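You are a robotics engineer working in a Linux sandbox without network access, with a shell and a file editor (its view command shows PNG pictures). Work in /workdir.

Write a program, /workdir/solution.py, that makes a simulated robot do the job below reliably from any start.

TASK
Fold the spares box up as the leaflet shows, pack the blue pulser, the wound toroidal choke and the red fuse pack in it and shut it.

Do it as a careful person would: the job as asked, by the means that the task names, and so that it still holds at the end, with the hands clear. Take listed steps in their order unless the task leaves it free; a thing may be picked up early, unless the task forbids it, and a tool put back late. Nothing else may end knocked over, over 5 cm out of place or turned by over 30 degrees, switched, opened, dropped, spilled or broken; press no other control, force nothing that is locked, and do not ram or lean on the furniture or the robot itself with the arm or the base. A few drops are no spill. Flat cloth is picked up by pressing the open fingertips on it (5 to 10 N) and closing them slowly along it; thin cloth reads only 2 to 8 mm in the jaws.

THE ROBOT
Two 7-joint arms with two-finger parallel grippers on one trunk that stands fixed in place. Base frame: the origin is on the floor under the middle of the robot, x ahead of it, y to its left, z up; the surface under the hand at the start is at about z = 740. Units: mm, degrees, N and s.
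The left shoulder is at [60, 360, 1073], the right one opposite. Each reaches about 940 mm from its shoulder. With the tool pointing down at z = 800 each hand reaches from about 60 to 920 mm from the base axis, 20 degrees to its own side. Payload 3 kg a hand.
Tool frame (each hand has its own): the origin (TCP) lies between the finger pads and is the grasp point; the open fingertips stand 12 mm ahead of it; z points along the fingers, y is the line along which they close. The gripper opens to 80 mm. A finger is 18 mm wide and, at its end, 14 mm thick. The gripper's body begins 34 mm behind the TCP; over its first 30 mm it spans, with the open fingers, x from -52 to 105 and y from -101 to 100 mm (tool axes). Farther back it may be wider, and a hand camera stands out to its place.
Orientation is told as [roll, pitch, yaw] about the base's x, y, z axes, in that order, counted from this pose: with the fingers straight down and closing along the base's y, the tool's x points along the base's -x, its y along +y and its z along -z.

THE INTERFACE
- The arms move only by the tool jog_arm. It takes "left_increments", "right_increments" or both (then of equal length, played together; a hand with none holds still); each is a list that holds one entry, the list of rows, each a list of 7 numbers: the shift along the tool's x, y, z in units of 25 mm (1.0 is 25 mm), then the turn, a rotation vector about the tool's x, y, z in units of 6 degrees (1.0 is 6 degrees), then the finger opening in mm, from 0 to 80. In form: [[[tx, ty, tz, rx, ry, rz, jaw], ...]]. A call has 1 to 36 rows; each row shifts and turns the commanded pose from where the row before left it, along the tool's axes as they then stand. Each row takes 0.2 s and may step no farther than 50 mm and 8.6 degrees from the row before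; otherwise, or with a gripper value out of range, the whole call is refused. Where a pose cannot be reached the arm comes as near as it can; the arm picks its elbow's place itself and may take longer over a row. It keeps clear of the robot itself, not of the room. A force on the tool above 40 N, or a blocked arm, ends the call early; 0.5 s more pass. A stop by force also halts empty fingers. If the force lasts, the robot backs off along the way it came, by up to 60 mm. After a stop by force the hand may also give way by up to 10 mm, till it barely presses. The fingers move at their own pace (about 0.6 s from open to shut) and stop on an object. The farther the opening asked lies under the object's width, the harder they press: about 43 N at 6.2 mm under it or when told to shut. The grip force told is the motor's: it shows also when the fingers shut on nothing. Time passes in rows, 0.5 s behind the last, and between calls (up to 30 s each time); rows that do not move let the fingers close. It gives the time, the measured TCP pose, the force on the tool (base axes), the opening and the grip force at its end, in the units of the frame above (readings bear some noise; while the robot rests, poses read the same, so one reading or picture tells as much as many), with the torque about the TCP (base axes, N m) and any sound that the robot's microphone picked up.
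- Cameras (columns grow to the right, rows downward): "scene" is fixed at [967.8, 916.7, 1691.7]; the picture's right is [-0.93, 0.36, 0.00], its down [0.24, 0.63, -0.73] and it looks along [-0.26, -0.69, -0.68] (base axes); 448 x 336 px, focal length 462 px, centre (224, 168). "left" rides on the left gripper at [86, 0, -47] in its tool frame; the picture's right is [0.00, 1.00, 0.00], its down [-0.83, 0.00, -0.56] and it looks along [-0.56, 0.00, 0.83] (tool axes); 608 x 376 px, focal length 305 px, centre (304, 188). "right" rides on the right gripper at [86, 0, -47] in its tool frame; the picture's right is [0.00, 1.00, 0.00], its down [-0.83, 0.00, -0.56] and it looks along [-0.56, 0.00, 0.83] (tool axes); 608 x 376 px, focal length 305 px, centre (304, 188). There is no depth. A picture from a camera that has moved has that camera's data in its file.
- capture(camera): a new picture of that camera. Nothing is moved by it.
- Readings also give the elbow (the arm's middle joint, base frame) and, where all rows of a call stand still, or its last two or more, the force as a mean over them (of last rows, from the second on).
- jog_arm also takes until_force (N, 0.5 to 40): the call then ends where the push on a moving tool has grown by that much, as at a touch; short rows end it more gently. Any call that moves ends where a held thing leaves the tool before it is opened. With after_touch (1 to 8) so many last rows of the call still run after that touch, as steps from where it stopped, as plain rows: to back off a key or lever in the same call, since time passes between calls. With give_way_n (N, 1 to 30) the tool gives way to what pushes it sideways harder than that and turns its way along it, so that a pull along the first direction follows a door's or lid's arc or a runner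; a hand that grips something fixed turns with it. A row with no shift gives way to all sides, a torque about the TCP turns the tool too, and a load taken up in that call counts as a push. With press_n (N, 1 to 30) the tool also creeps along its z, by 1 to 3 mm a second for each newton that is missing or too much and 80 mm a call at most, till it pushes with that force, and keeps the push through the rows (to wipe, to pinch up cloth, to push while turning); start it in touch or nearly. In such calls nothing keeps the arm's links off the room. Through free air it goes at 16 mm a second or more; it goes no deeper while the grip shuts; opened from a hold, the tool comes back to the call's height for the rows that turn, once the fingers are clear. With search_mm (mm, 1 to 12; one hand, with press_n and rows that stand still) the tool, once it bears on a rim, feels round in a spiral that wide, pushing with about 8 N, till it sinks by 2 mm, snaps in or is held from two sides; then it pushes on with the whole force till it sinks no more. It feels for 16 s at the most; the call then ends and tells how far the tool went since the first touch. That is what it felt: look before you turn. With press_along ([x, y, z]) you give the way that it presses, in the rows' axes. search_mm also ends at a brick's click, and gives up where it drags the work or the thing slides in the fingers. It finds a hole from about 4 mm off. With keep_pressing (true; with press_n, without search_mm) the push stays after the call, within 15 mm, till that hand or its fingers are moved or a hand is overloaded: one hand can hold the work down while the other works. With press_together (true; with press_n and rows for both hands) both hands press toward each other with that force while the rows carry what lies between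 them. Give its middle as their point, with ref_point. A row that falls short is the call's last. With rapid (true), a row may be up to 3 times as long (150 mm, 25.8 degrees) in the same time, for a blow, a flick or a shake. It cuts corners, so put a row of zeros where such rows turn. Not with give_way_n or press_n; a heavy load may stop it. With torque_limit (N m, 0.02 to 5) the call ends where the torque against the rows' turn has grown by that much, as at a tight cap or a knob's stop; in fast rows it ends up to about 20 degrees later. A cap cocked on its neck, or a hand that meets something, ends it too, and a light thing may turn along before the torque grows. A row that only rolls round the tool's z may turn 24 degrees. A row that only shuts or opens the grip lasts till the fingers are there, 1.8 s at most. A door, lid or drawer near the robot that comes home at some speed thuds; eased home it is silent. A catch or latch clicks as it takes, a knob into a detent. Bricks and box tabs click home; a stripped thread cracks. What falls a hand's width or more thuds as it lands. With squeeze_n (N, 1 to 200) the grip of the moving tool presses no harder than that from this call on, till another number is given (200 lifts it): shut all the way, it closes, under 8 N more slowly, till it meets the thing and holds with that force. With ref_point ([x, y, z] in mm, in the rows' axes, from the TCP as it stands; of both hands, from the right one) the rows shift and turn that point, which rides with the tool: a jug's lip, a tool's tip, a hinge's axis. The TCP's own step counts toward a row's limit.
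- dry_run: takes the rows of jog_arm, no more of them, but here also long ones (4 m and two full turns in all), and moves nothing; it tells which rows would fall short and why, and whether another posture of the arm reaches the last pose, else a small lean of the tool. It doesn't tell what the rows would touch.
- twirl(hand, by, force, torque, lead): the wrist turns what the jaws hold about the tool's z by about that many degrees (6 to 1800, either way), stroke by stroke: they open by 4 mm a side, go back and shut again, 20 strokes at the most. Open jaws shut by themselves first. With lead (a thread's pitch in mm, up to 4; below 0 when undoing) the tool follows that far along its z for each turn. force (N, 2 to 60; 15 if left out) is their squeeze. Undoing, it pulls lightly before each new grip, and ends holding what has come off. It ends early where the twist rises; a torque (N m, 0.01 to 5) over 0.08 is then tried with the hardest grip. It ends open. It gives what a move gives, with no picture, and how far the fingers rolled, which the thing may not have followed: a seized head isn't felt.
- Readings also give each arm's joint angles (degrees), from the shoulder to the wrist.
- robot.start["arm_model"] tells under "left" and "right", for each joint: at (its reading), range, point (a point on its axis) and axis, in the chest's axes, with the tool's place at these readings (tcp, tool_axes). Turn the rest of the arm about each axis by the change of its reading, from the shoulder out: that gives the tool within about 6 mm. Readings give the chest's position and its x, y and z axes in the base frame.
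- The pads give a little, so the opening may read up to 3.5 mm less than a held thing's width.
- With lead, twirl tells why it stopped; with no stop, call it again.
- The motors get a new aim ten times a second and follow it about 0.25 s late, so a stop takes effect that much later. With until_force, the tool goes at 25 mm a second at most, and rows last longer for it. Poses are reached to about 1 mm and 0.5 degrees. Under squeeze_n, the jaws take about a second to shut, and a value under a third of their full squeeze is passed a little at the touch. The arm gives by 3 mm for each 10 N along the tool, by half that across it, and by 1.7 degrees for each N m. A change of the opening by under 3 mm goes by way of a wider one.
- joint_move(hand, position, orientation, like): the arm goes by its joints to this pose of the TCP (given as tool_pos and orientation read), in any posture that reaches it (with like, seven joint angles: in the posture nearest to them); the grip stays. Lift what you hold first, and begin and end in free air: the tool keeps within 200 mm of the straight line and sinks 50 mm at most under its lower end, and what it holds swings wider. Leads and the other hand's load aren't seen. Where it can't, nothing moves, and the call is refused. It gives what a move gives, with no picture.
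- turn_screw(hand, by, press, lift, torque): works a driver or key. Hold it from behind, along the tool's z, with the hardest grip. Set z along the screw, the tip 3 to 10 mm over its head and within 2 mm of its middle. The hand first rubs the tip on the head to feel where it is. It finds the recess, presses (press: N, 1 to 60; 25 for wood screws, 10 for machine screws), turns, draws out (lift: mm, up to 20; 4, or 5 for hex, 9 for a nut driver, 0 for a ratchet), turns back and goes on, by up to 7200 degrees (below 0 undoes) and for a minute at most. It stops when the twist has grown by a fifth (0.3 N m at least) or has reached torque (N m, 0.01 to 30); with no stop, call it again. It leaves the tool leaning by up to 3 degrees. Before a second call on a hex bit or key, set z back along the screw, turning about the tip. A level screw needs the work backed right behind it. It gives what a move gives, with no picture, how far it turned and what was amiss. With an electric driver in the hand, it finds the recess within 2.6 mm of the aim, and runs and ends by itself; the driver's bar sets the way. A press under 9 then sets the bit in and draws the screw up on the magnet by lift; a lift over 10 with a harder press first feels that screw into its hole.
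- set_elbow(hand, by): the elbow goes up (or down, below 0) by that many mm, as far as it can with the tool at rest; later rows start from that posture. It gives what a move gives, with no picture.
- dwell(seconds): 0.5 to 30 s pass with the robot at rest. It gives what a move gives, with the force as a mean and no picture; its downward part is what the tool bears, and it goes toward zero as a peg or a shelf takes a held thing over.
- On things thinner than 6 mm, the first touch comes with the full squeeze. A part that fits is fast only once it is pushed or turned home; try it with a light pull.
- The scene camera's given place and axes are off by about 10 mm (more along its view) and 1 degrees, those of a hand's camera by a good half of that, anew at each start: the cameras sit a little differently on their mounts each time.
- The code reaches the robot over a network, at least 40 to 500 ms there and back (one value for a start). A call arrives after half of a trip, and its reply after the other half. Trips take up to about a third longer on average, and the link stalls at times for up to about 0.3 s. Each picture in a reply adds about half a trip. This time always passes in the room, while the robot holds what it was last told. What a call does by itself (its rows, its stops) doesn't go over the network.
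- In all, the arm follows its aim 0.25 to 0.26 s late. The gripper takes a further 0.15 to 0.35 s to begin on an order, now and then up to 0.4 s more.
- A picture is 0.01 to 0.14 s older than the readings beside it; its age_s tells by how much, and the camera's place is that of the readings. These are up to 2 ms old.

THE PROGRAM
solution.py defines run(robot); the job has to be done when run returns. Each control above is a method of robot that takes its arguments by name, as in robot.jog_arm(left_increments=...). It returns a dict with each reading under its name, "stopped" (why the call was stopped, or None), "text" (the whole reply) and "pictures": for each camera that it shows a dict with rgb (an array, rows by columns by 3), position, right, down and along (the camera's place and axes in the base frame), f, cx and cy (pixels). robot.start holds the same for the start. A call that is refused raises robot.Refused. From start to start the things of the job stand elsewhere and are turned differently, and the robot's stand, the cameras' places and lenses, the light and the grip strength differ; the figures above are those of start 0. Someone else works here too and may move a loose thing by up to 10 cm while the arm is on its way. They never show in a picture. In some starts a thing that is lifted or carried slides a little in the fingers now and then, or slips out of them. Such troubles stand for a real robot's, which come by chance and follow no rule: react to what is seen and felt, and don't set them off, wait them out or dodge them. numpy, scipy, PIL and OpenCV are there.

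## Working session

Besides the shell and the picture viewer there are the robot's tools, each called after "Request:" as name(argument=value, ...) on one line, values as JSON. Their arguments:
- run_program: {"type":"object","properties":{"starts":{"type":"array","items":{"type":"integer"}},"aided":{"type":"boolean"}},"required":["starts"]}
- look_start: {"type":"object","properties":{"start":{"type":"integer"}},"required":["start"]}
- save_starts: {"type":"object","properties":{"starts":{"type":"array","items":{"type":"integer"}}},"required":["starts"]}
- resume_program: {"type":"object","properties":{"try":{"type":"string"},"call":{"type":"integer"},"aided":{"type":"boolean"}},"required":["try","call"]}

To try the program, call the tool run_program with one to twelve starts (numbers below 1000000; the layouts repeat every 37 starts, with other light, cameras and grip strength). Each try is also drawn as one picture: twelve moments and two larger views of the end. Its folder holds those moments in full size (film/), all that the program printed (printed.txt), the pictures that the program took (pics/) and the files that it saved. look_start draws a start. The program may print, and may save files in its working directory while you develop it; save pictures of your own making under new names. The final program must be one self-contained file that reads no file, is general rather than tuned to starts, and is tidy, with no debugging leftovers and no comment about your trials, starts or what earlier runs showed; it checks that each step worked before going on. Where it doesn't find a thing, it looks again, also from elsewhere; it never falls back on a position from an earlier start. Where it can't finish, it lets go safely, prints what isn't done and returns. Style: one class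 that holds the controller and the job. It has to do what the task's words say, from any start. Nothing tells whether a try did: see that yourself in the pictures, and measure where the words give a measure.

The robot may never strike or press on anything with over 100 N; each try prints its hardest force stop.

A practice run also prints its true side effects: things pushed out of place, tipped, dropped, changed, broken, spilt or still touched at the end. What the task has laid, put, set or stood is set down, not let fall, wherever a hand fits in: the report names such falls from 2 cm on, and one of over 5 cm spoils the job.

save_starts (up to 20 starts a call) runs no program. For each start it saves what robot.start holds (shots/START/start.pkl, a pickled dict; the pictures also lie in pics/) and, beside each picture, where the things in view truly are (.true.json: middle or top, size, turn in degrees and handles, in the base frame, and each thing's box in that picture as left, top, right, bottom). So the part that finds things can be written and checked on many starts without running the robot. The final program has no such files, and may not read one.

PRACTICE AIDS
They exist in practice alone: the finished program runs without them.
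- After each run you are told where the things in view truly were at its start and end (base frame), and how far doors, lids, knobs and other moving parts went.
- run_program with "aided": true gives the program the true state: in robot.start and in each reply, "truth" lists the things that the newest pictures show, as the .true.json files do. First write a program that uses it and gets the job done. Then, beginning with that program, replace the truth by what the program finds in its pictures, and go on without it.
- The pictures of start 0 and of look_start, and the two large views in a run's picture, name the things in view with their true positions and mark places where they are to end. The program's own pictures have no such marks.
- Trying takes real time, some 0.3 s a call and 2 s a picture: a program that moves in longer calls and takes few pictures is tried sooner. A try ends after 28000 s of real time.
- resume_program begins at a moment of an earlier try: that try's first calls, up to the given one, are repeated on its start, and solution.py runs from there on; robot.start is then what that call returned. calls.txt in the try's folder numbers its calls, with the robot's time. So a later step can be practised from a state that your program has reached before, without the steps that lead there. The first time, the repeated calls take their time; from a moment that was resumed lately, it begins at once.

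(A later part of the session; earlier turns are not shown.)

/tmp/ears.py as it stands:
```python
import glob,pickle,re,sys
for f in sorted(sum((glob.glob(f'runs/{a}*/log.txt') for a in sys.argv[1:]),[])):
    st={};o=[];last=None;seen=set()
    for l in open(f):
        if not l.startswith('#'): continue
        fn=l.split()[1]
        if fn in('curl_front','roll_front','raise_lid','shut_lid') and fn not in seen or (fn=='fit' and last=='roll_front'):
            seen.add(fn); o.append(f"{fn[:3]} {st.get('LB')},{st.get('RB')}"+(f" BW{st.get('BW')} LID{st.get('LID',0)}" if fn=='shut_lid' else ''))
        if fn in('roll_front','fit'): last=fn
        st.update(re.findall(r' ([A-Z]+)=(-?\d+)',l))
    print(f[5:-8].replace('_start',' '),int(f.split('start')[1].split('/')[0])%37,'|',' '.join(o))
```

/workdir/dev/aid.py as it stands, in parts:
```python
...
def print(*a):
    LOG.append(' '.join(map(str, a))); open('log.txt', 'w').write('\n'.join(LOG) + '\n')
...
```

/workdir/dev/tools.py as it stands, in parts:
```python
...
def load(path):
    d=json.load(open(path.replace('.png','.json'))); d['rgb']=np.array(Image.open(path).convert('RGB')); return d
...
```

View /workdir/pics/a.png

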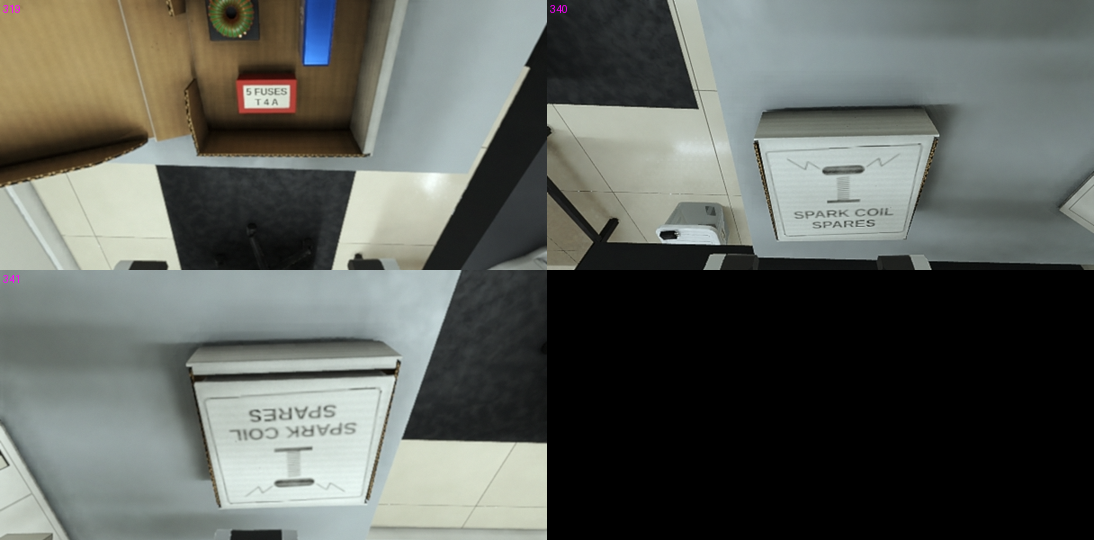

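Request:
run_program(starts=[303,306,278,279,300,274,275,280], aided=true)

```text
start 303: the program ran to its end; ended at 617 s after 294 calls; force stops 1, the hardest at 40 N; side effects: none; picture: runs/118_start303/film.png
truly, at the start (base frame, mm): spares box middle [473.0, 16.0, 741.0], turned -102.0 degrees; blue pulser middle [887.0, -150.0, 750.0], turned 63.0 degrees; spares box inside top [475.0, 16.0, 743.0], turned -102.0 degrees; wound toroidal choke middle [600.0, -210.0, 750.0], turned -51.0 degrees; red fuse pack middle [378.0, -232.0, 750.0], turned 106.0 degrees; spares box left back ear middle [595.0, 99.0, 741.0], turned to 0.0 degrees (shut 90.0, open 0.0); leaflet middle [669.0, -363.0, 873.0], turned -178.0 degrees; spares box left lid wing middle [692.0, 68.0, 741.0], turned to 0.0 degrees (shut 90.0, open 0.0); spares box left side middle [494.0, 119.0, 741.0], turned to 0.0 degrees (shut 90.0, open 0.0); spares box back wall middle [574.0, -5.0, 741.0], turned to -0.0 degrees (shut 90.0, open 0.0); spares box right side middle [452.0, -88.0, 741.0], turned to 0.0 degrees (shut 90.0, open 0.0); spares box lid middle [670.0, -25.0, 741.0], turned to 0.0 degrees (shut 90.0, open 0.0); spares box right back ear middle [552.0, -108.0, 741.0], turned to 0.0 degrees (shut 90.0, open 0.0); spares box right front ear middle [349.0, -66.0, 741.0], turned to -0.0 degrees (shut 90.0, open 0.0); spares box left front ear middle [391.0, 140.0, 741.0], turned to -0.0 degrees (shut 90.0, open 0.0); spares box lid flap middle [762.0, -43.0, 741.0], turned to 0.0 degrees (shut 90.0, open 0.0)
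truly, at the end (base frame, mm): spares box wall top middle [388.0, 41.0, 790.0], turned to 84.2 degrees (shut 90.0, open 0.0); spares box lid middle [469.0, 23.0, 790.0], turned to 92.2 degrees (shut 90.0, open 0.0); spares box lid flap middle [396.0, 39.0, 771.0], turned to 87.3 degrees (shut 90.0, open 0.0); spares box inner wall middle [392.0, 40.0, 767.0], turned to 94.9 degrees (shut 90.0, open 0.0); spares box front wall middle [385.0, 42.0, 766.0], turned to 89.4 degrees (shut 90.0, open 0.0); spares box back wall middle [540.0, 6.0, 766.0], turned to 87.4 degrees (shut 90.0, open 0.0); spares box left lid wing middle [483.0, 96.0, 772.0], turned to 98.3 degrees (shut 90.0, open 0.0); spares box left side middle [481.0, 104.0, 766.0], turned to 89.7 degrees (shut 90.0, open 0.0); spares box right lid wing middle [449.0, -49.0, 772.0], turned to 98.6 degrees (shut 90.0, open 0.0); spares box right side middle [444.0, -55.0, 766.0], turned to 89.4 degrees (shut 90.0, open 0.0); leaflet middle [669.0, -363.0, 873.0], turned -178.0 degrees
truly, parts that move: spares box left back ear turns from 90 (shut) to 0 (open) degrees: 0 at the start, -55.3 to 91.9 on the way, 89.4 at the end; spares box left lid wing turns from 90 (shut) to 0 (open) degrees: 0 at the start, 0 to 172 on the way, 98.3 at the end; spares box left side turns from 90 (shut) to 0 (open) degrees: 0 at the start, 0 to 153.9 on the way, 89.7 at the end; spares box back wall turns from 90 (shut) to 0 (open) degrees: -0 at the start, -0.6 to 90.5 on the way, 87.4 at the end; spares box right side turns from 90 (shut) to 0 (open) degrees: 0 at the start, 0 to 150.9 on the way, 89.4 at the end; spares box lid turns from 90 (shut) to 0 (open) degrees: 0 at the start, -1 to 92.6 on the way, 92.2 at the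 end; spares box right back ear turns from 90 (shut) to 0 (open) degrees: 0 at the start, -44.1 to 92 on the way, 89.4 at the end; spares box right front ear turns from 90 (shut) to 0 (open) degrees: -0 at the start, -44.1 to 93.2 on the way, 89.6 at the end

start 306: the program ran to its end; ended at 662 s after 309 calls; force stops 0; side effects: none; picture: runs/118_start306/film.png
truly, at the start (base frame, mm): spares box middle [465.0, 26.0, 741.0], turned -86.0 degrees; blue pulser middle [803.0, -145.0, 750.0], turned -136.0 degrees; spares box inside top [467.0, 26.0, 743.0], turned -86.0 degrees; wound toroidal choke middle [828.0, -264.0, 750.0], turned 25.0 degrees; red fuse pack middle [582.0, -162.0, 750.0], turned 170.0 degrees; leaflet middle [517.0, -382.0, 873.0], turned 180.0 degrees; spares box left side middle [459.0, 131.0, 741.0], turned to 0.0 degrees (shut 90.0, open 0.0); spares box back wall middle [569.0, 32.0, 741.0], turned to -0.0 degrees (shut 90.0, open 0.0); spares box left back ear middle [561.0, 138.0, 741.0], turned to 0.0 degrees (shut 90.0, open 0.0); spares box front wall middle [362.0, 19.0, 741.0], turned to -0.0 degrees (shut 90.0, open 0.0); spares box left front ear middle [354.0, 124.0, 741.0], turned to -0.0 degrees (shut 90.0, open 0.0); spares box wall top middle [335.0, 17.0, 741.0], turned to -0.0 degrees (shut 90.0, open 0.0); spares box right side middle [472.0, -80.0, 741.0], turned to 0.0 degrees (shut 90.0, open 0.0); spares box right back ear middle [575.0, -73.0, 741.0], turned to 0.0 degrees (shut 90.0, open 0.0); spares box inner wall middle [308.0, 16.0, 741.0], turned to 0.0 degrees (shut 90.0, open 0.0); spares box lid middle [666.0, 39.0, 741.0], turned to 0.0 degrees (shut 90.0, open 0.0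)
truly, at the end (base frame, mm): spares box wall top middle [316.0, 11.0, 790.0], turned to 84.6 degrees (shut 90.0, open 0.0); spares box lid middle [398.0, 19.0, 788.0], turned to 93.3 degrees (shut 90.0, open 0.0); spares box lid flap middle [324.0, 12.0, 768.0], turned to 86.4 degrees (shut 90.0, open 0.0); spares box inner wall middle [320.0, 12.0, 766.0], turned to 94.6 degrees (shut 90.0, open 0.0); spares box front wall middle [312.0, 11.0, 766.0], turned to 89.4 degrees (shut 90.0, open 0.0); spares box back wall middle [471.0, 26.0, 766.0], turned to 87.5 degrees (shut 90.0, open 0.0); spares box right lid wing middle [402.0, -55.0, 770.0], turned to 98.2 degrees (shut 90.0, open 0.0); spares box right side middle [399.0, -63.0, 766.0], turned to 90.1 degrees (shut 90.0, open 0.0); spares box left lid wing middle [389.0, 93.0, 770.0], turned to 98.2 degrees (shut 90.0, open 0.0); spares box left side middle [384.0, 100.0, 766.0], turned to 89.3 degrees (shut 90.0, open 0.0); leaflet middle [517.0, -382.0, 873.0], turned 180.0 degrees; small toroid middle [922.0, 45.0, 757.0], turned 180.0 degrees
truly, parts that move: spares box left side turns from 90 (shut) to 0 (open) degrees: 0 at the start, 0 to 153.2 on the way, 89.3 at the end; spares box back wall turns from 90 (shut) to 0 (open) degrees: -0 at the start, -0.6 to 90.5 on the way, 87.5 at the end; spares box left back ear turns from 90 (shut) to 0 (open) degrees: 0 at the start, -52.7 to 94.6 on the way, 89.4 at the end; spares box front wall turns from 90 (shut) to 0 (open) degrees: -0 at the start, -0.2 to 90.6 on the way, 89.4 at the end; spares box left front ear turns from 90 (shut) to 0 (open) degrees: -0 at the start, -52.8 to 91.1 on the way, 89.6 at the end; spares box wall top turns from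 90 (shut) to 0 (open) degrees: -0 at the start, -0 to 88.3 on the way, 84.6 at the end; spares box right side turns from 90 (shut) to 0 (open) degrees: 0 at the start, 0 to 155.5 on the way, 90.1 at the end; spares box right back ear turns from 90 (shut) to 0 (open) degrees: 0 at the start, -60.6 to 96.2 on the way, 89.4 at the end

start 278: the program ran to its end; ended at 807 s after 334 calls; force stops 0; side effects: none; picture: runs/118_start278/film.png
truly, at the start (base frame, mm): spares box middle [517.0, -79.0, 741.0], turned -102.0 degrees; blue pulser middle [907.0, -283.0, 750.0], turned -36.0 degrees; spares box inside top [518.0, -80.0, 743.0], turned -102.0 degrees; wound toroidal choke middle [746.0, -296.0, 750.0], turned -26.0 degrees; red fuse pack middle [328.0, -269.0, 750.0], turned 66.0 degrees; leaflet middle [541.0, -489.0, 873.0], turned -173.0 degrees; spares box left front ear middle [437.0, 46.0, 741.0], turned to -0.0 degrees (shut 90.0, open 0.0); spares box left side middle [539.0, 24.0, 741.0], turned to -0.0 degrees (shut 90.0, open 0.0); spares box front wall middle [416.0, -57.0, 741.0], turned to -0.0 degrees (shut 90.0, open 0.0); spares box wall top middle [389.0, -51.0, 741.0], turned to -0.0 degrees (shut 90.0, open 0.0); spares box inner wall middle [363.0, -46.0, 741.0], turned to 0.0 degrees (shut 90.0, open 0.0); spares box left back ear middle [639.0, 2.0, 741.0], turned to 0.0 degrees (shut 90.0, open 0.0); spares box back wall middle [618.0, -101.0, 741.0], turned to -0.0 degrees (shut 90.0, open 0.0); spares box right front ear middle [392.0, -160.0, 741.0], turned to -0.0 degrees (shut 90.0, open 0.0); spares box right side middle [494.0, -182.0, 741.0], turned to 0.0 degrees (shut 90.0, open 0.0);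 spares box right back ear middle [595.0, -204.0, 741.0], turned to 0.0 degrees (shut 90.0, open 0.0)
truly, at the end (base frame, mm): spares box middle [356.0, -47.0, 741.0], turned -100.0 degrees; blue pulser middle [331.0, -62.0, 753.0], turned 170.0 degrees; spares box inside top [358.0, -47.0, 743.0], turned -100.0 degrees; wound toroidal choke middle [395.0, -80.0, 753.0], turned -103.0 degrees; red fuse pack middle [377.0, -12.0, 753.0], turned 80.0 degrees; spares box wall top middle [281.0, -33.0, 790.0], turned to 82.7 degrees (shut 90.0, open 0.0); spares box lid flap middle [289.0, -35.0, 767.0], turned to 87.0 degrees (shut 90.0, open 0.0); spares box inner wall middle [285.0, -34.0, 767.0], turned to 96.4 degrees (shut 90.0, open 0.0); spares box front wall middle [278.0, -33.0, 766.0], turned to 89.4 degrees (shut 90.0, open 0.0); spares box lid middle [363.0, -48.0, 788.0], turned to 92.8 degrees (shut 90.0, open 0.0); spares box left front ear middle [291.0, 19.0, 766.0], turned to 89.6 degrees (shut 90.0, open 0.0); spares box right lid wing middle [347.0, -120.0, 770.0], turned to 99.0 degrees (shut 90.0, open 0.0); spares box right side middle [342.0, -127.0, 766.0], turned to 90.1 degrees (shut 90.0, open 0.0); spares box left lid wing middle [373.0, 26.0, 770.0], turned to 99.0 degrees (shut 90.0, open 0.0); spares box left side middle [371.0, 34.0, 766.0], turned to 89.3 degrees (shut 90.0, open 0.0); spares box left back ear middle [441.0, -6.0, 766.0], turned to 89.4 degrees (shut 90.0, open 0.0)
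truly, parts that move: spares box left front ear turns from 90 (shut) to 0 (open) degrees: -0 at the start, -46.8 to 90.1 on the way, 89.6 at the end; spares box left side turns from 90 (shut) to 0 (open) degrees: -0 at the start, -0 to 151.6 on the way, 89.3 at the end; spares box front wall turns from 90 (shut) to 0 (open) degrees: -0 at the start, -0.2 to 90.6 on the way, 89.4 at the end; spares box wall top turns from 90 (shut) to 0 (open) degrees: -0 at the start, -0 to 89 on the way, 82.7 at the end; spares box inner wall turns from 90 (shut) to 0 (open) degrees: 0 at the start, 0 to 135.1 on the way, 96.4 at the end; spares box left back ear turns from 90 (shut) to 0 (open) degrees: 0 at the start, -46.7 to 95.9 on the way, 89.4 at the end; spares box back wall turns from 90 (shut) to 0 (open) degrees: -0 at the start, -1 to 90.5 on the way, 88.1 at the end; spares box right front ear turns from 90 (shut) to 0 (open) degrees: -0 at the start, -61.4 to 90.8 on the way, 89.6 at the end

start 279: the program ran to its end; ended at 671 s after 307 calls; force stops 0; side effects: none; picture: runs/118_start279/film.png
truly, at the start (base frame, mm): spares box middle [504.0, -36.0, 741.0], turned -112.0 degrees; blue pulser middle [821.0, -183.0, 750.0], turned 78.0 degrees; spares box inside top [506.0, -36.0, 743.0], turned -112.0 degrees; wound toroidal choke middle [586.0, -227.0, 750.0], turned -120.0 degrees; red fuse pack middle [439.0, -223.0, 750.0], turned -123.0 degrees; spares box left front ear middle [448.0, 102.0, 741.0], turned to -0.0 degrees (shut 90.0, open 0.0); spares box left side middle [545.0, 62.0, 741.0], turned to 0.0 degrees (shut 90.0, open 0.0); spares box front wall middle [409.0, 4.0, 741.0], turned to -0.0 degrees (shut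 90.0, open 0.0); spares box wall top middle [384.0, 14.0, 741.0], turned to -0.0 degrees (shut 90.0, open 0.0); spares box inner wall middle [359.0, 24.0, 741.0], turned to 0.0 degrees (shut 90.0, open 0.0); leaflet middle [607.0, -408.0, 873.0], turned 174.0 degrees; spares box left back ear middle [640.0, 23.0, 741.0], turned to 0.0 degrees (shut 90.0, open 0.0); spares box back wall middle [600.0, -75.0, 741.0], turned to -0.0 degrees (shut 90.0, open 0.0); spares box right front ear middle [367.0, -93.0, 741.0], turned to -0.0 degrees (shut 90.0, open 0.0); spares box right side middle [464.0, -134.0, 741.0], turned to 0.0 degrees (shut 90.0, open 0.0); spares box right back ear middle [559.0, -172.0, 741.0], turned to 0.0 degrees (shut 90.0, open 0.0)
truly, at the end (base frame, mm): spares box wall top middle [400.0, 20.0, 790.0], turned to 82.8 degrees (shut 90.0, open 0.0); spares box lid middle [474.0, -16.0, 788.0], turned to 92.3 degrees (shut 90.0, open 0.0); spares box lid flap middle [407.0, 17.0, 767.0], turned to 87.6 degrees (shut 90.0, open 0.0); spares box inner wall middle [404.0, 19.0, 767.0], turned to 96.3 degrees (shut 90.0, open 0.0); spares box front wall middle [398.0, 22.0, 766.0], turned to 89.4 degrees (shut 90.0, open 0.0); spares box back wall middle [540.0, -48.0, 766.0], turned to 88.7 degrees (shut 90.0, open 0.0); spares box left lid wing middle [504.0, 52.0, 770.0], turned to 98.5 degrees (shut 90.0, open 0.0); spares box left side middle [505.0, 60.0, 766.0], turned to 90.6 degrees (shut 90.0, open 0.0); spares box right lid wing middle [439.0, -81.0, 770.0], turned to 98.6 degrees (shut 90.0, open 0.0); spares box right side middle [433.0, -87.0, 766.0], turned to 89.3 degrees (shut 90.0, open 0.0); leaflet middle [607.0, -408.0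, 873.0], turned 174.0 degrees
truly, parts that move: spares box left front ear turns from 90 (shut) to 0 (open) degrees: -0 at the start, -63.8 to 90.3 on the way, 89.6 at the end; spares box left side turns from 90 (shut) to 0 (open) degrees: 0 at the start, 0 to 156.5 on the way, 90.6 at the end; spares box front wall turns from 90 (shut) to 0 (open) degrees: -0 at the start, -0.3 to 90.7 on the way, 89.4 at the end; spares box wall top turns from 90 (shut) to 0 (open) degrees: -0 at the start, -0 to 89.1 on the way, 82.8 at the end; spares box inner wall turns from 90 (shut) to 0 (open) degrees: 0 at the start, 0 to 137.5 on the way, 96.3 at the end; spares box left back ear turns from 90 (shut) to 0 (open) degrees: 0 at the start, -63.7 to 93.3 on the way, 89.5 at the end; spares box back wall turns from 90 (shut) to 0 (open) degrees: -0 at the start, -1 to 90.5 on the way, 88.7 at the end; spares box right front ear turns from 90 (shut) to 0 (open) degrees: -0 at the start, -47.9 to 90.3 on the way, 89.6 at the end

start 300: the program ran to its end; ended at 631 s after 296 calls; force stops 1, the hardest at 40 N; side effects: none; picture: runs/118_start300/film.png
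truly, at the start (base frame, mm): spares box middle [505.0, -14.0, 741.0], turned -90.0 degrees; blue pulser middle [556.0, -195.0, 750.0], turned -71.0 degrees; spares box inside top [507.0, -14.0, 743.0], turned -90.0 degrees; wound toroidal choke middle [652.0, -195.0, 750.0], turned 15.0 degrees; red fuse pack middle [365.0, -227.0, 750.0], turned -136.0 degrees; leaflet middle [515.0, -393.0, 873.0], turned 176.0 degrees; spares box left back ear middle [609.0, 91.0, 741.0], turned to 0.0 degrees (shut 90.0, open 0.0); spares box left lid wing middle [710.0, 80.0, 741.0], turned to 0.0 degrees (shut 90.0, open 0.0); spares box left side middle [506.0, 92.0, 741.0], turned to 0.0 degrees (shut 90.0, open 0.0); spares box back wall middle [609.0, -15.0, 741.0], turned to -0.0 degrees (shut 90.0, open 0.0); spares box lid middle [707.0, -15.0, 741.0], turned to 0.0 degrees (shut 90.0, open 0.0); spares box left front ear middle [401.0, 92.0, 741.0], turned to -0.0 degrees (shut 90.0, open 0.0); spares box lid flap middle [800.0, -16.0, 741.0], turned to 0.0 degrees (shut 90.0, open 0.0); spares box right back ear middle [607.0, -120.0, 741.0], turned to 0.0 degrees (shut 90.0, open 0.0); spares box right front ear middle [400.0, -119.0, 741.0], turned to -0.0 degrees (shut 90.0, open 0.0); spares box front wall middle [402.0, -13.0, 741.0], turned to -0.0 degrees (shut 90.0, open 0.0)
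truly, at the end (base frame, mm): spares box middle [419.0, -21.0, 741.0], turned -86.0 degrees; spares box wall top middle [343.0, -26.0, 790.0], turned to 85.0 degrees (shut 90.0, open 0.0); spares box lid middle [426.0, -20.0, 790.0], turned to 92.5 degrees (shut 90.0, open 0.0); spares box lid flap middle [351.0, -26.0, 770.0], turned to 87.1 degrees (shut 90.0, open 0.0); spares box inner wall middle [347.0, -26.0, 766.0], turned to 94.1 degrees (shut 90.0, open 0.0); spares box front wall middle [340.0, -26.0, 766.0], turned to 89.4 degrees (shut 90.0, open 0.0); spares box back wall middle [499.0, -15.0, 766.0], turned to 87.4 degrees (shut 90.0, open 0.0); spares box right lid wing middle [428.0, -95.0, 771.0], turned to 98.3 degrees (shut 90.0, open 0.0); spares box right side middle [425.0, -102.0, 766.0], turned to 90.1 degrees (shut 90.0, open 0.0); spares box left lid wing middle [418.0, 54.0, 771.0], turned to 98.7 degrees (shut 90.0, open 0.0); spares box left side middle [413.0, 61.0, 766.0], turned to 89.4 degrees (shut 90.0, open 0.0); leaflet middle [515.0, -393.0, 873.0], turned 176.0 degrees
truly, parts that move: spares box left back ear turns from 90 (shut) to 0 (open) degrees: 0 at the start, -53.5 to 94 on the way, 89.4 at the end; spares box left lid wing turns from 90 (shut) to 0 (open) degrees: 0 at the start, 0 to 172 on the way, 98.7 at the end; spares box left side turns from 90 (shut) to 0 (open) degrees: 0 at the start, 0 to 153.4 on the way, 89.4 at the end; spares box back wall turns from 90 (shut) to 0 (open) degrees: -0 at the start, -1.1 to 90.5 on the way, 87.4 at the end; spares box lid turns from 90 (shut) to 0 (open) degrees: 0 at the start, -0.4 to 92.9 on the way, 92.5 at the end; spares box left front ear turns from 90 (shut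) to 0 (open) degrees: -0 at the start, -53.6 to 91.1 on the way, 89.6 at the end; spares box lid flap turns from 90 (shut) to 0 (open) degrees: 0 at the start, 0 to 123.2 on the way, 87.1 at the end; spares box right back ear turns from 90 (shut) to 0 (open) degrees: 0 at the start, -56.5 to 93.7 on the way, 89.4 at the end

start 274: the program ran to its end; ended at 572 s after 258 calls; force stops 0; side effects: none; picture: runs/118_start274/film.png
truly, at the start (base frame, mm): spares box middle [566.0, -26.0, 741.0], turned -110.0 degrees; blue pulser middle [828.0, -262.0, 750.0], turned -55.0 degrees; spares box inside top [567.0, -26.0, 743.0], turned -110.0 degrees; wound toroidal choke middle [616.0, -241.0, 750.0], turned -129.0 degrees; red fuse pack middle [471.0, -243.0, 750.0], turned -19.0 degrees; leaflet middle [663.0, -438.0, 873.0], turned 177.0 degrees; spares box left side middle [602.0, 73.0, 741.0], turned to -0.0 degrees (shut 90.0, open 0.0); spares box left front ear middle [503.0, 109.0, 741.0], turned to -0.0 degrees (shut 90.0, open 0.0); spares box left back ear middle [698.0, 38.0, 741.0], turned to 0.0 degrees (shut 90.0, open 0.0); spares box front wall middle [469.0, 10.0, 741.0], turned to -0.0 degrees (shut 90.0, open 0.0); spares box wall top middle [443.0, 19.0, 741.0], turned to -0.0 degrees (shut 90.0, open 0.0); spares box inner wall middle [418.0, 28.0, 741.0], turned to 0.0 degrees (shut 90.0, open 0.0); spares box back wall middle [663.0, -61.0, 741.0], turned to -0.0 degrees (shut 90.0, open 0.0); spares box right side middle [529.0, -125.0, 741.0], turned to 0.0 degrees (shut 90.0, open 0.0); spares box left lid wing middle [790.0, -6.0, 741.0], turned to 0.0 degrees (shut 90.0, open 0.0); spares box right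 back ear middle [626.0, -160.0, 741.0], turned to 0.0 degrees (shut 90.0, open 0.0)
truly, at the end (base frame, mm): spares box wall top middle [429.0, 42.0, 790.0], turned to 85.6 degrees (shut 90.0, open 0.0); spares box lid middle [505.0, 9.0, 789.0], turned to 93.2 degrees (shut 90.0, open 0.0); spares box lid flap middle [437.0, 39.0, 768.0], turned to 86.5 degrees (shut 90.0, open 0.0); spares box inner wall middle [433.0, 41.0, 766.0], turned to 93.5 degrees (shut 90.0, open 0.0); spares box front wall middle [426.0, 44.0, 766.0], turned to 89.4 degrees (shut 90.0, open 0.0); spares box back wall middle [572.0, -21.0, 766.0], turned to 87.5 degrees (shut 90.0, open 0.0); spares box left lid wing middle [533.0, 78.0, 770.0], turned to 98.5 degrees (shut 90.0, open 0.0); spares box left side middle [532.0, 86.0, 766.0], turned to 89.9 degrees (shut 90.0, open 0.0); spares box right lid wing middle [473.0, -58.0, 770.0], turned to 98.6 degrees (shut 90.0, open 0.0); spares box right side middle [466.0, -63.0, 766.0], turned to 89.4 degrees (shut 90.0, open 0.0); leaflet middle [663.0, -438.0, 873.0], turned 177.0 degrees; small toroid middle [972.0, -5.0, 757.0], turned 180.0 degrees
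truly, parts that move: spares box left side turns from 90 (shut) to 0 (open) degrees: -0 at the start, -0 to 154.6 on the way, 89.9 at the end; spares box left front ear turns from 90 (shut) to 0 (open) degrees: -0 at the start, -57.5 to 91.5 on the way, 89.6 at the end; spares box left back ear turns from 90 (shut) to 0 (open) degrees: 0 at the start, -57.4 to 94.8 on the way, 89.4 at the end; spares box front wall turns from 90 (shut) to 0 (open) degrees: -0 at the start, -0.1 to 90.7 on the way, 89.4 at the end; spares box wall top turns from 90 (shut) to 0 (open) degrees: -0 at the start, -0 to 89.1 on the way, 85.6 at the end; spares box inner wall turns from 90 (shut) to 0 (open) degrees: 0 at the start, 0 to 127 on the way, 93.5 at the end; spares box back wall turns from 90 (shut) to 0 (open) degrees: -0 at the start, -0.4 to 90.5 on the way, 87.5 at the end; spares box right side turns from 90 (shut) to 0 (open) degrees: 0 at the start, 0 to 151.7 on the way, 89.4 at the end

start 275: the program ran to its end; ended at 703 s after 281 calls; force stops 0; side effects: none; picture: runs/118_start275/film.png
truly, at the start (base frame, mm): spares box middle [505.0, -58.0, 741.0], turned -69.0 degrees; blue pulser middle [887.0, -331.0, 750.0], turned -75.0 degrees; spares box inside top [506.0, -57.0, 743.0], turned -69.0 degrees; wound toroidal choke middle [700.0, -174.0, 750.0], turned -164.0 degrees; red fuse pack middle [562.0, -263.0, 750.0], turned 164.0 degrees; leaflet middle [511.0, -423.0, 873.0], turned -176.0 degrees; spares box right front ear middle [445.0, -194.0, 741.0], turned to -0.0 degrees (shut 90.0, open 0.0); spares box right side middle [543.0, -156.0, 741.0], turned to -0.0 degrees (shut 90.0, open 0.0); spares box left lid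 wing middle [660.0, 105.0, 741.0], turned to 0.0 degrees (shut 90.0, open 0.0); spares box left back ear middle [562.0, 78.0, 741.0], turned to 0.0 degrees (shut 90.0, open 0.0); spares box lid middle [692.0, 15.0, 741.0], turned to -0.0 degrees (shut 90.0, open 0.0); spares box wall top middle [383.0, -105.0, 741.0], turned to -0.0 degrees (shut 90.0, open 0.0); spares box front wall middle [408.0, -95.0, 741.0], turned to -0.0 degrees (shut 90.0, open 0.0); spares box inner wall middle [358.0, -115.0, 741.0], turned to 0.0 degrees (shut 90.0, open 0.0); spares box right back ear middle [639.0, -119.0, 741.0], turned to 0.0 degrees (shut 90.0, open 0.0); spares box back wall middle [601.0, -20.0, 741.0], turned to -0.0 degrees (shut 90.0, open 0.0)
truly, at the end (base frame, mm): spares box wall top middle [411.0, -110.0, 790.0], turned to 84.1 degrees (shut 90.0, open 0.0); spares box lid middle [487.0, -77.0, 789.0], turned to 93.1 degrees (shut 90.0, open 0.0); spares box lid flap middle [418.0, -107.0, 768.0], turned to 86.5 degrees (shut 90.0, open 0.0); spares box inner wall middle [414.0, -109.0, 767.0], turned to 95.0 degrees (shut 90.0, open 0.0); spares box front wall middle [408.0, -112.0, 766.0], turned to 89.4 degrees (shut 90.0, open 0.0); spares box back wall middle [554.0, -48.0, 766.0], turned to 87.4 degrees (shut 90.0, open 0.0); spares box right lid wing middle [514.0, -147.0, 770.0], turned to 98.6 degrees (shut 90.0, open 0.0); spares box right side middle [513.0, -155.0, 766.0], turned to 90.0 degrees (shut 90.0, open 0.0); spares box left lid wing middle [455.0, -11.0, 771.0], turned to 98.9 degrees (shut 90.0, open 0.0); spares box left side middle [448.0, -5.0, 766.0], turned to 89.4 degrees (shut 90.0, open 0.0); leaflet middle [511.0, -423.0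, 873.0], turned -176.0 degrees; small toroid middle [972.0, -5.0, 757.0], turned 180.0 degrees
truly, parts that move: spares box right front ear turns from 90 (shut) to 0 (open) degrees: -0 at the start, -57.6 to 90.6 on the way, 89.6 at the end; spares box right side turns from 90 (shut) to 0 (open) degrees: -0 at the start, -0 to 154.7 on the way, 90 at the end; spares box left lid wing turns from 90 (shut) to 0 (open) degrees: 0 at the start, 0 to 172 on the way, 98.9 at the end; spares box left back ear turns from 90 (shut) to 0 (open) degrees: 0 at the start, -40.6 to 91.8 on the way, 89.4 at the end; spares box lid turns from 90 (shut) to 0 (open) degrees: -0 at the start, -0.2 to 93.1 on the way, 93.1 at the end; spares box wall top turns from 90 (shut) to 0 (open) degrees: -0 at the start, -0 to 89.5 on the way, 84.1 at the end; spares box front wall turns from 90 (shut) to 0 (open) degrees: -0 at the start, -0.1 to 90.6 on the way, 89.4 at the end; spares box inner wall turns from 90 (shut) to 0 (open) degrees: 0 at the start, 0 to 133.3 on the way, 95 at the end

start 280: the program ran to its end; ended at 616 s after 294 calls; force stops 0; side effects: none; picture: runs/118_start280/film.png
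truly, at the start (base frame, mm): spares box middle [513.0, 12.0, 741.0], turned -72.0 degrees; blue pulser middle [695.0, -188.0, 750.0], turned -53.0 degrees; spares box inside top [515.0, 13.0, 743.0], turned -72.0 degrees; wound toroidal choke middle [572.0, -170.0, 750.0], turned -125.0 degrees; red fuse pack middle [488.0, -209.0, 750.0], turned 124.0 degrees; leaflet middle [537.0, -390.0, 873.0], turned -171.0 degrees; spares box left lid wing middle [678.0, 167.0, 741.0], turned to 0.0 degrees (shut 90.0, open 0.0); spares box left back ear middle [578.0, 144.0, 741.0], turned to 0.0 degrees (shut 90.0, open 0.0); spares box lid middle [704.0, 75.0, 741.0], turned to -0.0 degrees (shut 90.0, open 0.0); spares box back wall middle [611.0, 44.0, 741.0], turned to -0.0 degrees (shut 90.0, open 0.0); spares box lid flap middle [793.0, 104.0, 741.0], turned to 0.0 degrees (shut 90.0, open 0.0); spares box left side middle [480.0, 113.0, 741.0], turned to 0.0 degrees (shut 90.0, open 0.0); spares box right lid wing middle [737.0, -15.0, 741.0], turned to 0.0 degrees (shut 90.0, open 0.0); spares box right back ear middle [644.0, -56.0, 741.0], turned to 0.0 degrees (shut 90.0, open 0.0); spares box left front ear middle [381.0, 80.0, 741.0], turned to -0.0 degrees (shut 90.0, open 0.0); spares box right side middle [546.0, -88.0, 741.0], turned to -0.0 degrees (shut 90.0, open 0.0)
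truly, at the end (base frame, mm): spares box wall top middle [359.0, -10.0, 790.0], turned to 85.4 degrees (shut 90.0, open 0.0); spares box lid middle [438.0, 17.0, 791.0], turned to 91.8 degrees (shut 90.0, open 0.0); spares box lid flap middle [367.0, -7.0, 772.0], turned to 87.7 degrees (shut 90.0, open 0.0); spares box inner wall middle [363.0, -9.0, 766.0], turned to 93.7 degrees (shut 90.0, open 0.0); spares box front wall middle [356.0, -11.0, 766.0], turned to 89.4 degrees (shut 90.0, open 0.0); spares box back wall middle [508.0, 40.0, 766.0], turned to 87.3 degrees (shut 90.0, open 0.0); spares box right lid wing middle [459.0, -55.0, 772.0], turned to 98.4 degrees (shut 90.0, open 0.0); spares box right side middle [457.0, -63.0, 766.0], turned to 89.7 degrees (shut 90.0, open 0.0); spares box left lid wing middle [412.0, 86.0, 772.0], turned to 98.8 degrees (shut 90.0, open 0.0); spares box left side middle [406.0, 92.0, 766.0], turned to 89.3 degrees (shut 90.0, open 0.0); leaflet middle [537.0, -390.0, 873.0], turned -171.0 degrees
truly, parts that move: spares box left lid wing turns from 90 (shut) to 0 (open) degrees: 0 at the start, -0.1 to 172 on the way, 98.8 at the end; spares box left back ear turns from 90 (shut) to 0 (open) degrees: 0 at the start, -46.1 to 93.2 on the way, 89.4 at the end; spares box lid turns from 90 (shut) to 0 (open) degrees: -0 at the start, -0.4 to 91.8 on the way, 91.8 at the end; spares box back wall turns from 90 (shut) to 0 (open) degrees: -0 at the start, -1.1 to 90.5 on the way, 87.3 at the end; spares box lid flap turns from 90 (shut) to 0 (open) degrees: 0 at the start, 0 to 122.9 on the way, 87.7 at the end; spares box left side turns from 90 (shut) to 0 (open) degrees: 0 at the start, 0 to 151.4 on the way, 89.3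 at the end; spares box right lid wing turns from 90 (shut) to 0 (open) degrees: 0 at the start, 0 to 172 on the way, 98.4 at the end; spares box right back ear turns from 90 (shut) to 0 (open) degrees: 0 at the start, -17.6 to 97.9 on the way, 89.4 at the end
```

```bash
cd /workdir && dev/S 118; python3 /tmp/ears.py 118; cat /tmp/c1.txt /tmp/c2.txt | head; pgrep -f cands.py
```

```text
== 118_start274
  #239 part // choke True [1.2 1.7 32. ] least0.86
  end LS88 RS89 RF90 RB89 LF90 LB89 WT86 IW94 FW90 FL87 LW99 RW99 LID93 BW88
== 118_start275
  #281 fit // q0.77 err[-0.7 0.3 0.1] FL71/86
  end LS89 RS90 RF90 RB89 LF90 LB90 WT84 IW95 FW90 FL87 LW99 RW99 LID93 BW87
== 118_start278
  #256 transfer t658 B[25.2 42.7 12.1] F[0 0 1] w34 | // stopped in row 7 (right hand): the held thing left the tool
  packing the wound toroidal choke: a hand was stopped
  #258 let_go t662 B[25.3 42.6 12.1] F[0 0 0] w34 | // stopped in row 4 (right hand): the force on the tool changed by as much as was asked
  #306 shut_lid t760 A[-26.4 128.8 148.8] F[0 0 -1] w40 B[23.6 -91.9 113. ] F[0 0 0] w0 | // right hand out of reach, : row 8 (row 8: joint 1 at its end (1 is at the shoulder); short by 17.0 mm and 0.0 degrees)
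  left q[28. 25. 15. 110. -3. 52. -148.] e[233. 248. 1328.] right q[164. 28. -83. 164. 58. 11. 37.] e[-67. -237. 1348.]
  #308 shut_lid t763 A[-25. 131.5 150.3] F[0 -1 0] w40 B[27.9 -89.7 113.1] F[0 0 -1] w0 | // right hand out of reach, : row 6 (row 6: joint 1 at its end (1 is at the shoulder); short by 18.0 mm and 0.0 degrees)
  left q[27. 25. 16. 110. -3. 53. -148.] e[233. 245. 1326.] right q[164. 27. -84. 165. 58. 10. 37.] e[-65. -238. 1347.]
  #310 shut_lid t767 A[-28.4 129.4 148.7] F[0 0 0] w40 B[25.8 -89.2 113.9] F[1 0 0] w0 | // right hand out of reach, : row 6 (row 6: joint 1 at its end (1 is at the shoulder); short by 18.0 mm and 0.0 degrees)
  left q[26. 25. 16. 111. -3. 52. -147.] e[232. 247. 1330.] right q[164. 27. -84. 164. 60. 10. 34.] e[-64. -235. 1350.]
  shutting the lid: a hand could not reach its place
  #313 rise t772 A[-27.7 129.9 167.4] F[0 -1 -1] w70 B[25.7 -89.6 113.8] F[-1 0 0] w70 | // right hand out of reach, : row 1 (row 1: joint 1 at its end (1 is at the shoulder); short by 22.0 mm and 0.0 degrees)
  left q[26. 23. 17. 111. -3. 54. -148.] e[225. 250. 1335.] right q[164. 27. -84. 164. 61. 10. 34.] e[-64. -235. 1350.]
  #315 rise t776 A[-27.3 129.4 166.8] F[-1 0 0] w70 B[25.6 -89.6 113.8] F[0 0 0] w70 | // right hand out of reach, : row 5 (row 5: joint 1 at its end (1 is at the shoulder); short by 22.0 mm and 0.0 degrees)
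  left q[-12. 41. 61. 109. -35. 62. -127.] e[306. 337. 1288.] right q[164. 27. -84. 164. 61. 10. 34.] e[-63. -240. 1351.]
  #317 rise t780 A[-29.6 130.8 165. ] F[0 0 0] w70 B[26.7 -87.8 113.9] F[0 1 0] w70 | // right hand out of reach, : row 6 (row 6: joint 1 at its end (1 is at the shoulder); short by 23.0 mm and 0.0 degrees)
  left q[-19. 53. 73. 107. -50. 70. -119.] e[338. 372. 1242.] right q[163. 27. -84. 164. 60. 10. 34.] e[-60. -237. 1352.]
  #318 rise t781 A[-32.7 123.5 167. ] F[0 0 0] w70 B[27.4 -89. 113.9] F[0 0 0] w70 | // right hand out of reach, : row 1 (row 1: joint 1 at its end (1 is at the shoulder); short by 8.0 mm and 0.0 degrees)
  left q[-21. 53. 74. 109. -49. 69. -119.] e[337. 379. 1247.] right q[164. 27. -84. 165. 61. 10. 34.] e[-62. -238. 1350.]
  #320 rise t784 A[-34.3 123.9 167.5] F[0 -1 0] w70 B[27.5 -88.8 113.8] F[0 0 1] w70 | // right hand out of reach, : row 5 (row 5: joint 1 at its end (1 is at the shoulder); short by 8.0 mm and 0.0 degrees)
  left q[-24. 64. 81. 108. -60. 77. -114.] e[356. 400. 1203.] right q[164. 27. -84. 165. 61. 10. 34.] e[-62. -241. 1352.]
  #322 rise t788 A[-32.9 123.1 166.7] F[0 1 -1] w70 B[25.9 -87.4 114.7] F[-1 0 0] w70 | // right hand out of reach, : row 6 (row 6: joint 1 at its end (1 is at the shoulder); short by 8.0 mm and 0.0 degrees)
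  left q[-24. 74. 87. 107. -68. 85. -111.] e[372. 410. 1156.] right q[164. 27. -84. 164. 60. 10. 34.] e[-63. -238. 1350.]
  Stopped, since a hand could not reach its place. Not done: shutting the box.
  #325 rise t792 A[-32.7 123.8 178.2] F[1 0 -2] w70 B[26. -87.2 114.7] F[0 1 -1] w70 | // right hand out of reach, : row 1 (row 1: joint 1 at its end (1 is at the shoulder); short by 23.0 mm and 0.0 degrees)
  left q[-24. 73. 88. 107. -67. 86. -111.] e[370. 412. 1160.] right q[164. 27. -84. 164. 60. 10. 34.] e[-63. -238. 1350.]
  #327 rise t796 A[-33.2 122.4 179.6] F[-1 0 1] w70 B[26.1 -87.2 114.7] F[0 1 0] w70 | // right hand out of reach, : row 5 (row 5: joint 1 at its end (1 is at the shoulder); short by 22.0 mm and 0.0 degrees)
  left q[-24. 79. 92. 107. -72. 91. -109.] e[378. 413. 1135.] right q[164. 27. -84. 164. 60. 10. 34.] e[-63. -238. 1350.]
  left q[-24. 82. 93. 107. -74. 93. -109.] e[377. 411. 1122.] right q[164. 27. -84. 164. 60. 10. 34.] e[-63. -238. 1350.]
  left q[-26. 82. 93. 108. -74. 93. -108.] e[377. 419. 1125.] right q[164. 27. -84. 164. 60. 10. 34.] e[-66. -238. 1348.]
  left q[-26. 83. 94. 108. -74. 94. -108.] e[378. 422. 1119.] right q[163. 27. -84. 164. 60. 10. 34.] e[-63. -238. 1349.]
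  left q[-26. 82. 93. 108. -74. 93. -108.] e[378. 420. 1122.] right q[164. 27. -84. 164. 60. 10. 34.] e[-63. -240. 1348.]
  end LS89 RS89 RF90 RB89 LF90 LB89 WT83 IW96 FW90 FL87 LW99 RW99 LID93 BW88
== 118_start279
  #65 part // choke True [-2.7 -0. -27. ] least0.86
  #95 part // pack True [-6. 1.1 -0.2] least0.86
  #102 part // pack True [-6.7 0.9 0.8] least0.86
  #126 part // pack True [-6.4 1.4 2.4] least0.86
  #287 part // choke True [-0.1 1.1 -27. ] least0.86
  end LS88 RS91 RF90 RB90 LF90 LB89 WT83 IW96 FW90 FL88 LW99 RW99 LID92 BW90
== 118_start280
  #48 fold_panel t112 B[62.7 2.6 25.1] F[1 -1 5] w30 | box=[3 2]0t0 RS=142 RF=-18 RB=-18 // stopped in row 28 (left hand): the arm was blocked (hand on something outside)
  left q[28. 35. 5. 126. 24. 12. -63.] e[275. 237. 1284.] right q[-1. 42. 31. 115. -13. 26. -74.] e[325. -321. 1259.]
  folding the second side: a hand was stopped
  end LS89 RS89 RF90 RB88 LF90 LB90 WT86 IW93 FW90 FL88 LW99 RW98 BW87 LID92
== 118_start300
  #116 roll_front t280 B[19.6 -68. 7.1] F[-1 0 1] w9 | box=[-2 8]0t1 // stopped in row 3 (right hand): t
  #295 fit // q0.80 err[1.2 0.8 0.1] FL70/87
  end LS88 RS90 RF90 RB89 LF90 LB90 WT85 IW94 FW90 FL87 LW99 RW98 LID93 BW87
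== 118_start303
  #120 roll_front t289 B[20.6 -69.9 5.7] F[0 -2 5] w9 | box=[0 6]-0t0 IW=94 // stopped in row 1 (left hand): the held thing left the tool
  #201 pick t490 A[-80.5 441.4 4.8] F[0 0 0] w79 | box=[0 -1]1t7 BW=24 // stopped in row 4 (right hand): t
  #275 part // choke True [1.2 3.4 -37. ] least0.86
  end LS88 RS90 RF90 RB89 LF90 LB90 WT84 IW95 FW90 FL87 LW99 RW98 LID93 BW87
== 118_start306
  #284 fit // q0.66 err[-0.7 2.2 -0.6] LID73/91 FL4/88
  #288 fit // q0.71 err[-0.2 1.3 -0.2] LID79/91 FL74/88
  #309 fit // q0.79 err[-0.9 1.1 -0.1] FL76/86
  end LS90 RS90 RF90 RB89 LF90 LB89 WT85 IW95 FW90 FL86 LW98 RW99 LID92 BW87
118 274 15 | cur 89,89 rol 86,87 fit 89,89 rai 89,89 shu 89,89 BW27 LID0
118 275 16 | cur 88,89 rol 85,86 fit 88,89 rai 88,89 shu 88,89 BW30 LID0
118 278 19 | cur 89,88 rol 86,86 fit 89,87 rai 89,87 shu 89,89 BW27 LID0
118 279 20 | cur 89,88 rol 85,83 fit 89,89 rai 89,87 shu 89,88 BW28 LID0
118 280 21 | cur 87,88 rol 84,82 fit 87,87 rai 87,87 shu 87,88 BW30 LID0
118 300 4 | cur 88,89 rol 84,86 fit 88,89 rai 88,89 shu 88,89 BW30 LID0
118 303 7 | cur 88,87 rol 86,85 fit 87,86 rai 87,86 shu 87,87 BW24 LID0
118 306 10 | cur 89,89 rol 87,86 fit 89,89 rai 89,89 shu 89,89 BW28 LID1
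```

```bash
cd /workdir && cat > /tmp/crit.py <<'P'
import pickle,numpy as np
for f in('/tmp/c_shut.pkl','/tmp/c_all.pkl'):
    D=pickle.load(open(f,'rb')); print(f,len(D))
    def err(c,keys,tr):
        if 'lid' in keys: return max(abs(c['a']['back wall']-tr['back wall']),2*abs(c['a']['back wall']+c['a']['lid']-tr['back wall']-tr['lid']))
        if 'inner wall' in keys: return abs(sum(c['a'][k]-tr[k] for k in keys))
        return abs(c['a'][keys[0]]-tr[keys[0]])
    crits={f'th{t} sc{w}':(lambda c,t=t,w=w:c['mis']+sum((t*n-s)*(w if cam=='scene' else 1) for n,s,cam in c['per'])) for t in(.8,.7,.6,.5,.4) for w in (1,0)}
    crits.update({f'q{k}':(lambda c,k=k:c['mis']-k*c['q']) for k in(300,600,1000)})
    for name,cr in crits.items():
        E=[(err(min(C,key=cr),keys,tr),d,n,k) for d,n,k,keys,tr,C in D]
        bad=[e for e in E if e[0]>10]; print(name,round(np.mean([e[0] for e in E]),2),len(bad),[(round(e[0]),e[1],e[2],e[3]) for e in bad][:3])
P
python3 /tmp/crit.py; dev/G 118_start278 195 225 | grep -E 'slide|fit' ; dev/G 118_start278 285 306
```

```text
/tmp/c_shut.pkl 96
th0.8 sc1 8.71 8 [(11, '092_start1', 247, 'shut_lid'), (194, '095_start60', 249, 'shut_lid'), (193, '095_start60', 283, 'shut_lid')]
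th0.8 sc0 8.17 9 [(11, '092_start1', 247, 'shut_lid'), (194, '095_start60', 249, 'shut_lid'), (193, '095_start60', 283, 'shut_lid')]
th0.7 sc1 5.58 3 [(193, '095_start60', 283, 'shut_lid'), (10, '103_start118', 284, 'shut_lid'), (39, '103_start121', 314, 'shut_lid')]
th0.7 sc0 3.22 2 [(11, '092_start1', 247, 'shut_lid'), (10, '103_start118', 284, 'shut_lid')]
th0.6 sc1 3.03 1 [(10, '103_start118', 284, 'shut_lid')]
th0.6 sc0 3.11 2 [(11, '092_start1', 247, 'shut_lid'), (10, '103_start118', 284, 'shut_lid')]
th0.5 sc1 2.9 1 [(10, '103_start118', 284, 'shut_lid')]
th0.5 sc0 2.9 1 [(11, '092_start1', 247, 'shut_lid')]
th0.4 sc1 2.82 0 []
th0.4 sc0 2.79 0 []
q300 7.5 6 [(11, '092_start1', 247, 'shut_lid'), (194, '095_start60', 249, 'shut_lid'), (193, '095_start60', 283, 'shut_lid')]
q600 7.46 6 [(11, '092_start1', 247, 'shut_lid'), (194, '095_start60', 249, 'shut_lid'), (193, '095_start60', 283, 'shut_lid')]
q1000 3.44 4 [(11, '092_start1', 247, 'shut_lid'), (14, '097_start34', 310, 'shut_lid'), (10, '103_start118', 284, 'shut_lid')]
/tmp/c_all.pkl 240
th0.8 sc1 1.54 3 [(12, '115_start231', 117, 'roll_front'), (14, '115_start265', 121, 'roll_front'), (57, '115_start294', 169, 'raise_lid')]
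th0.8 sc0 1.63 5 [(12, '115_start231', 117, 'roll_front'), (19, '115_start231', 295, 'shut_lid'), (14, '115_start265', 121, 'roll_front')]
th0.7 sc1 1.54 3 [(12, '115_start231', 117, 'roll_front'), (14, '115_start265', 121, 'roll_front'), (57, '115_start294', 169, 'raise_lid')]
th0.7 sc0 1.54 3 [(12, '115_start231', 117, 'roll_front'), (14, '115_start265', 121, 'roll_front'), (57, '115_start294', 169, 'raise_lid')]
th0.6 sc1 1.48 2 [(12, '115_start231', 117, 'roll_front'), (57, '115_start294', 169, 'raise_lid')]
th0.6 sc0 1.48 2 [(12, '115_start231', 117, 'roll_front'), (57, '115_start294', 169, 'raise_lid')]
th0.5 sc1 1.48 2 [(12, '115_start231', 117, 'roll_front'), (57, '115_start294', 169, 'raise_lid')]
th0.5 sc0 1.48 2 [(12, '115_start231', 117, 'roll_front'), (57, '115_start294', 169, 'raise_lid')]
th0.4 sc1 1.48 2 [(12, '115_start231', 117, 'roll_front'), (57, '115_start294', 169, 'raise_lid')]
th0.4 sc0 1.48 2 [(12, '115_start231', 117, 'roll_front'), (57, '115_start294', 169, 'raise_lid')]
q300 1.48 2 [(12, '115_start231', 117, 'roll_front'), (57, '115_start294', 169, 'raise_lid')]
q600 1.48 2 [(12, '115_start231', 117, 'roll_front'), (57, '115_start294', 169, 'raise_lid')]
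q1000 1.54 3 [(12, '115_start231', 117, 'roll_front'), (14, '115_start265', 121, 'roll_front'), (57, '115_start294', 169, 'raise_lid')]
#201 fit q0.80 err[0.6 -0.5 -0.4] 
#285 travel t705 A[-38.2 12.9 84.] F[0 0 0] w29 | 
#286 travel t706 A[-38.6 13.6 16.7] F[-1 0 0] w29 | 
#287 transfer t709 A[-38.1 13.4 7.3] F[-1 -2 1] w30 | 
#288 transfer t712 A[-38.4 13.3 75.9] F[0 0 -1] w39 | 
#289 part pack True [-0.5 -1.3 -1.9] least0.6
#290 rise t714 A[-39.1 14. 200.8] F[0 0 1] w39 | 
#293 fit q0.80 err[-0.1 0.6 -0.5] 
#293 part pulser True [0.7 2.2 -0.3] least0.86
#293 part choke True [0.2 0.4 6.] least0.86
#293 part pack True [-0.4 0.1 -0.2] least0.86
#294 station t723 A[-26. 289.1 200.2] F[1 0 0] w40 B[25.1 -109.9 171.7] F[-1 0 -1] w0 | box=[1 0]0t0
#295 shut_lid t727 A[-25.9 286.4 57.1] F[0 0 -1] w40 B[25.8 -109.3 71.1] F[0 -1 0] w0 | BW=24
#296 joint_move right [144. 26. -58. 160. 75. 3. 26.]
#297 shut_lid t736 B[26.1 -91.9 27.4] F[0 -1 0] w0 |
#298 shut_lid t741 A[-26.3 16.7 135.] F[1 2 0] w40 | box=[0 -3]0t0 BW=90 LID=37
#299 shut_lid t743 B[25.6 -126.9 66.5] F[-1 0 0] w0 | box=[1 -5]0t0
#300 shut_lid t745 A[-26.1 -16.7 92.9] F[0 1 2] w40 | box=[0 -7]1t0 LID=65
#301 shut_lid t748 B[26. -72.8 64.9] F[0 -4 -7] w0 | box=[1 -7]1t0 LID=62 FL=103
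#302 shut_lid t750 A[-25.8 -20. 81.4] F[-1 2 5] w40 B[25.9 -72.4 62.2] F[-1 -3 -2] w0 | LID=73 FL=120
#303 shut_lid t752 A[-25.9 -21.9 75.3] F[0 3 4] w40 B[26.2 -78.8 61.1] F[1 -3 -3] w0 | LID=77 FL=112
#304 shut_lid t753 B[26.2 -109.5 63.2] F[0 0 0] w0 | LID=79 FL=96
#305 shut_lid t757 A[-25.5 -26. 53.2] F[1 -1 2] w40 | box=[1 -8]1t0 BW=88 LID=93 FL=87
#306 shut_lid t760 A[-26.4 128.8 148.8] F[0 0 -1] w40 B[23.6 -91.9 113.] F[0 0 0] w0 | // right hand out of reach, approached as far as the arm can: row 8 (row 8: joint 1
left q[28. 25. 15. 110. -3. 52. -148.] e[233. 248. 1328.] right q[164. 28. -83. 164. 58. 11. 37.] e[-67. -237. 1348.]
```

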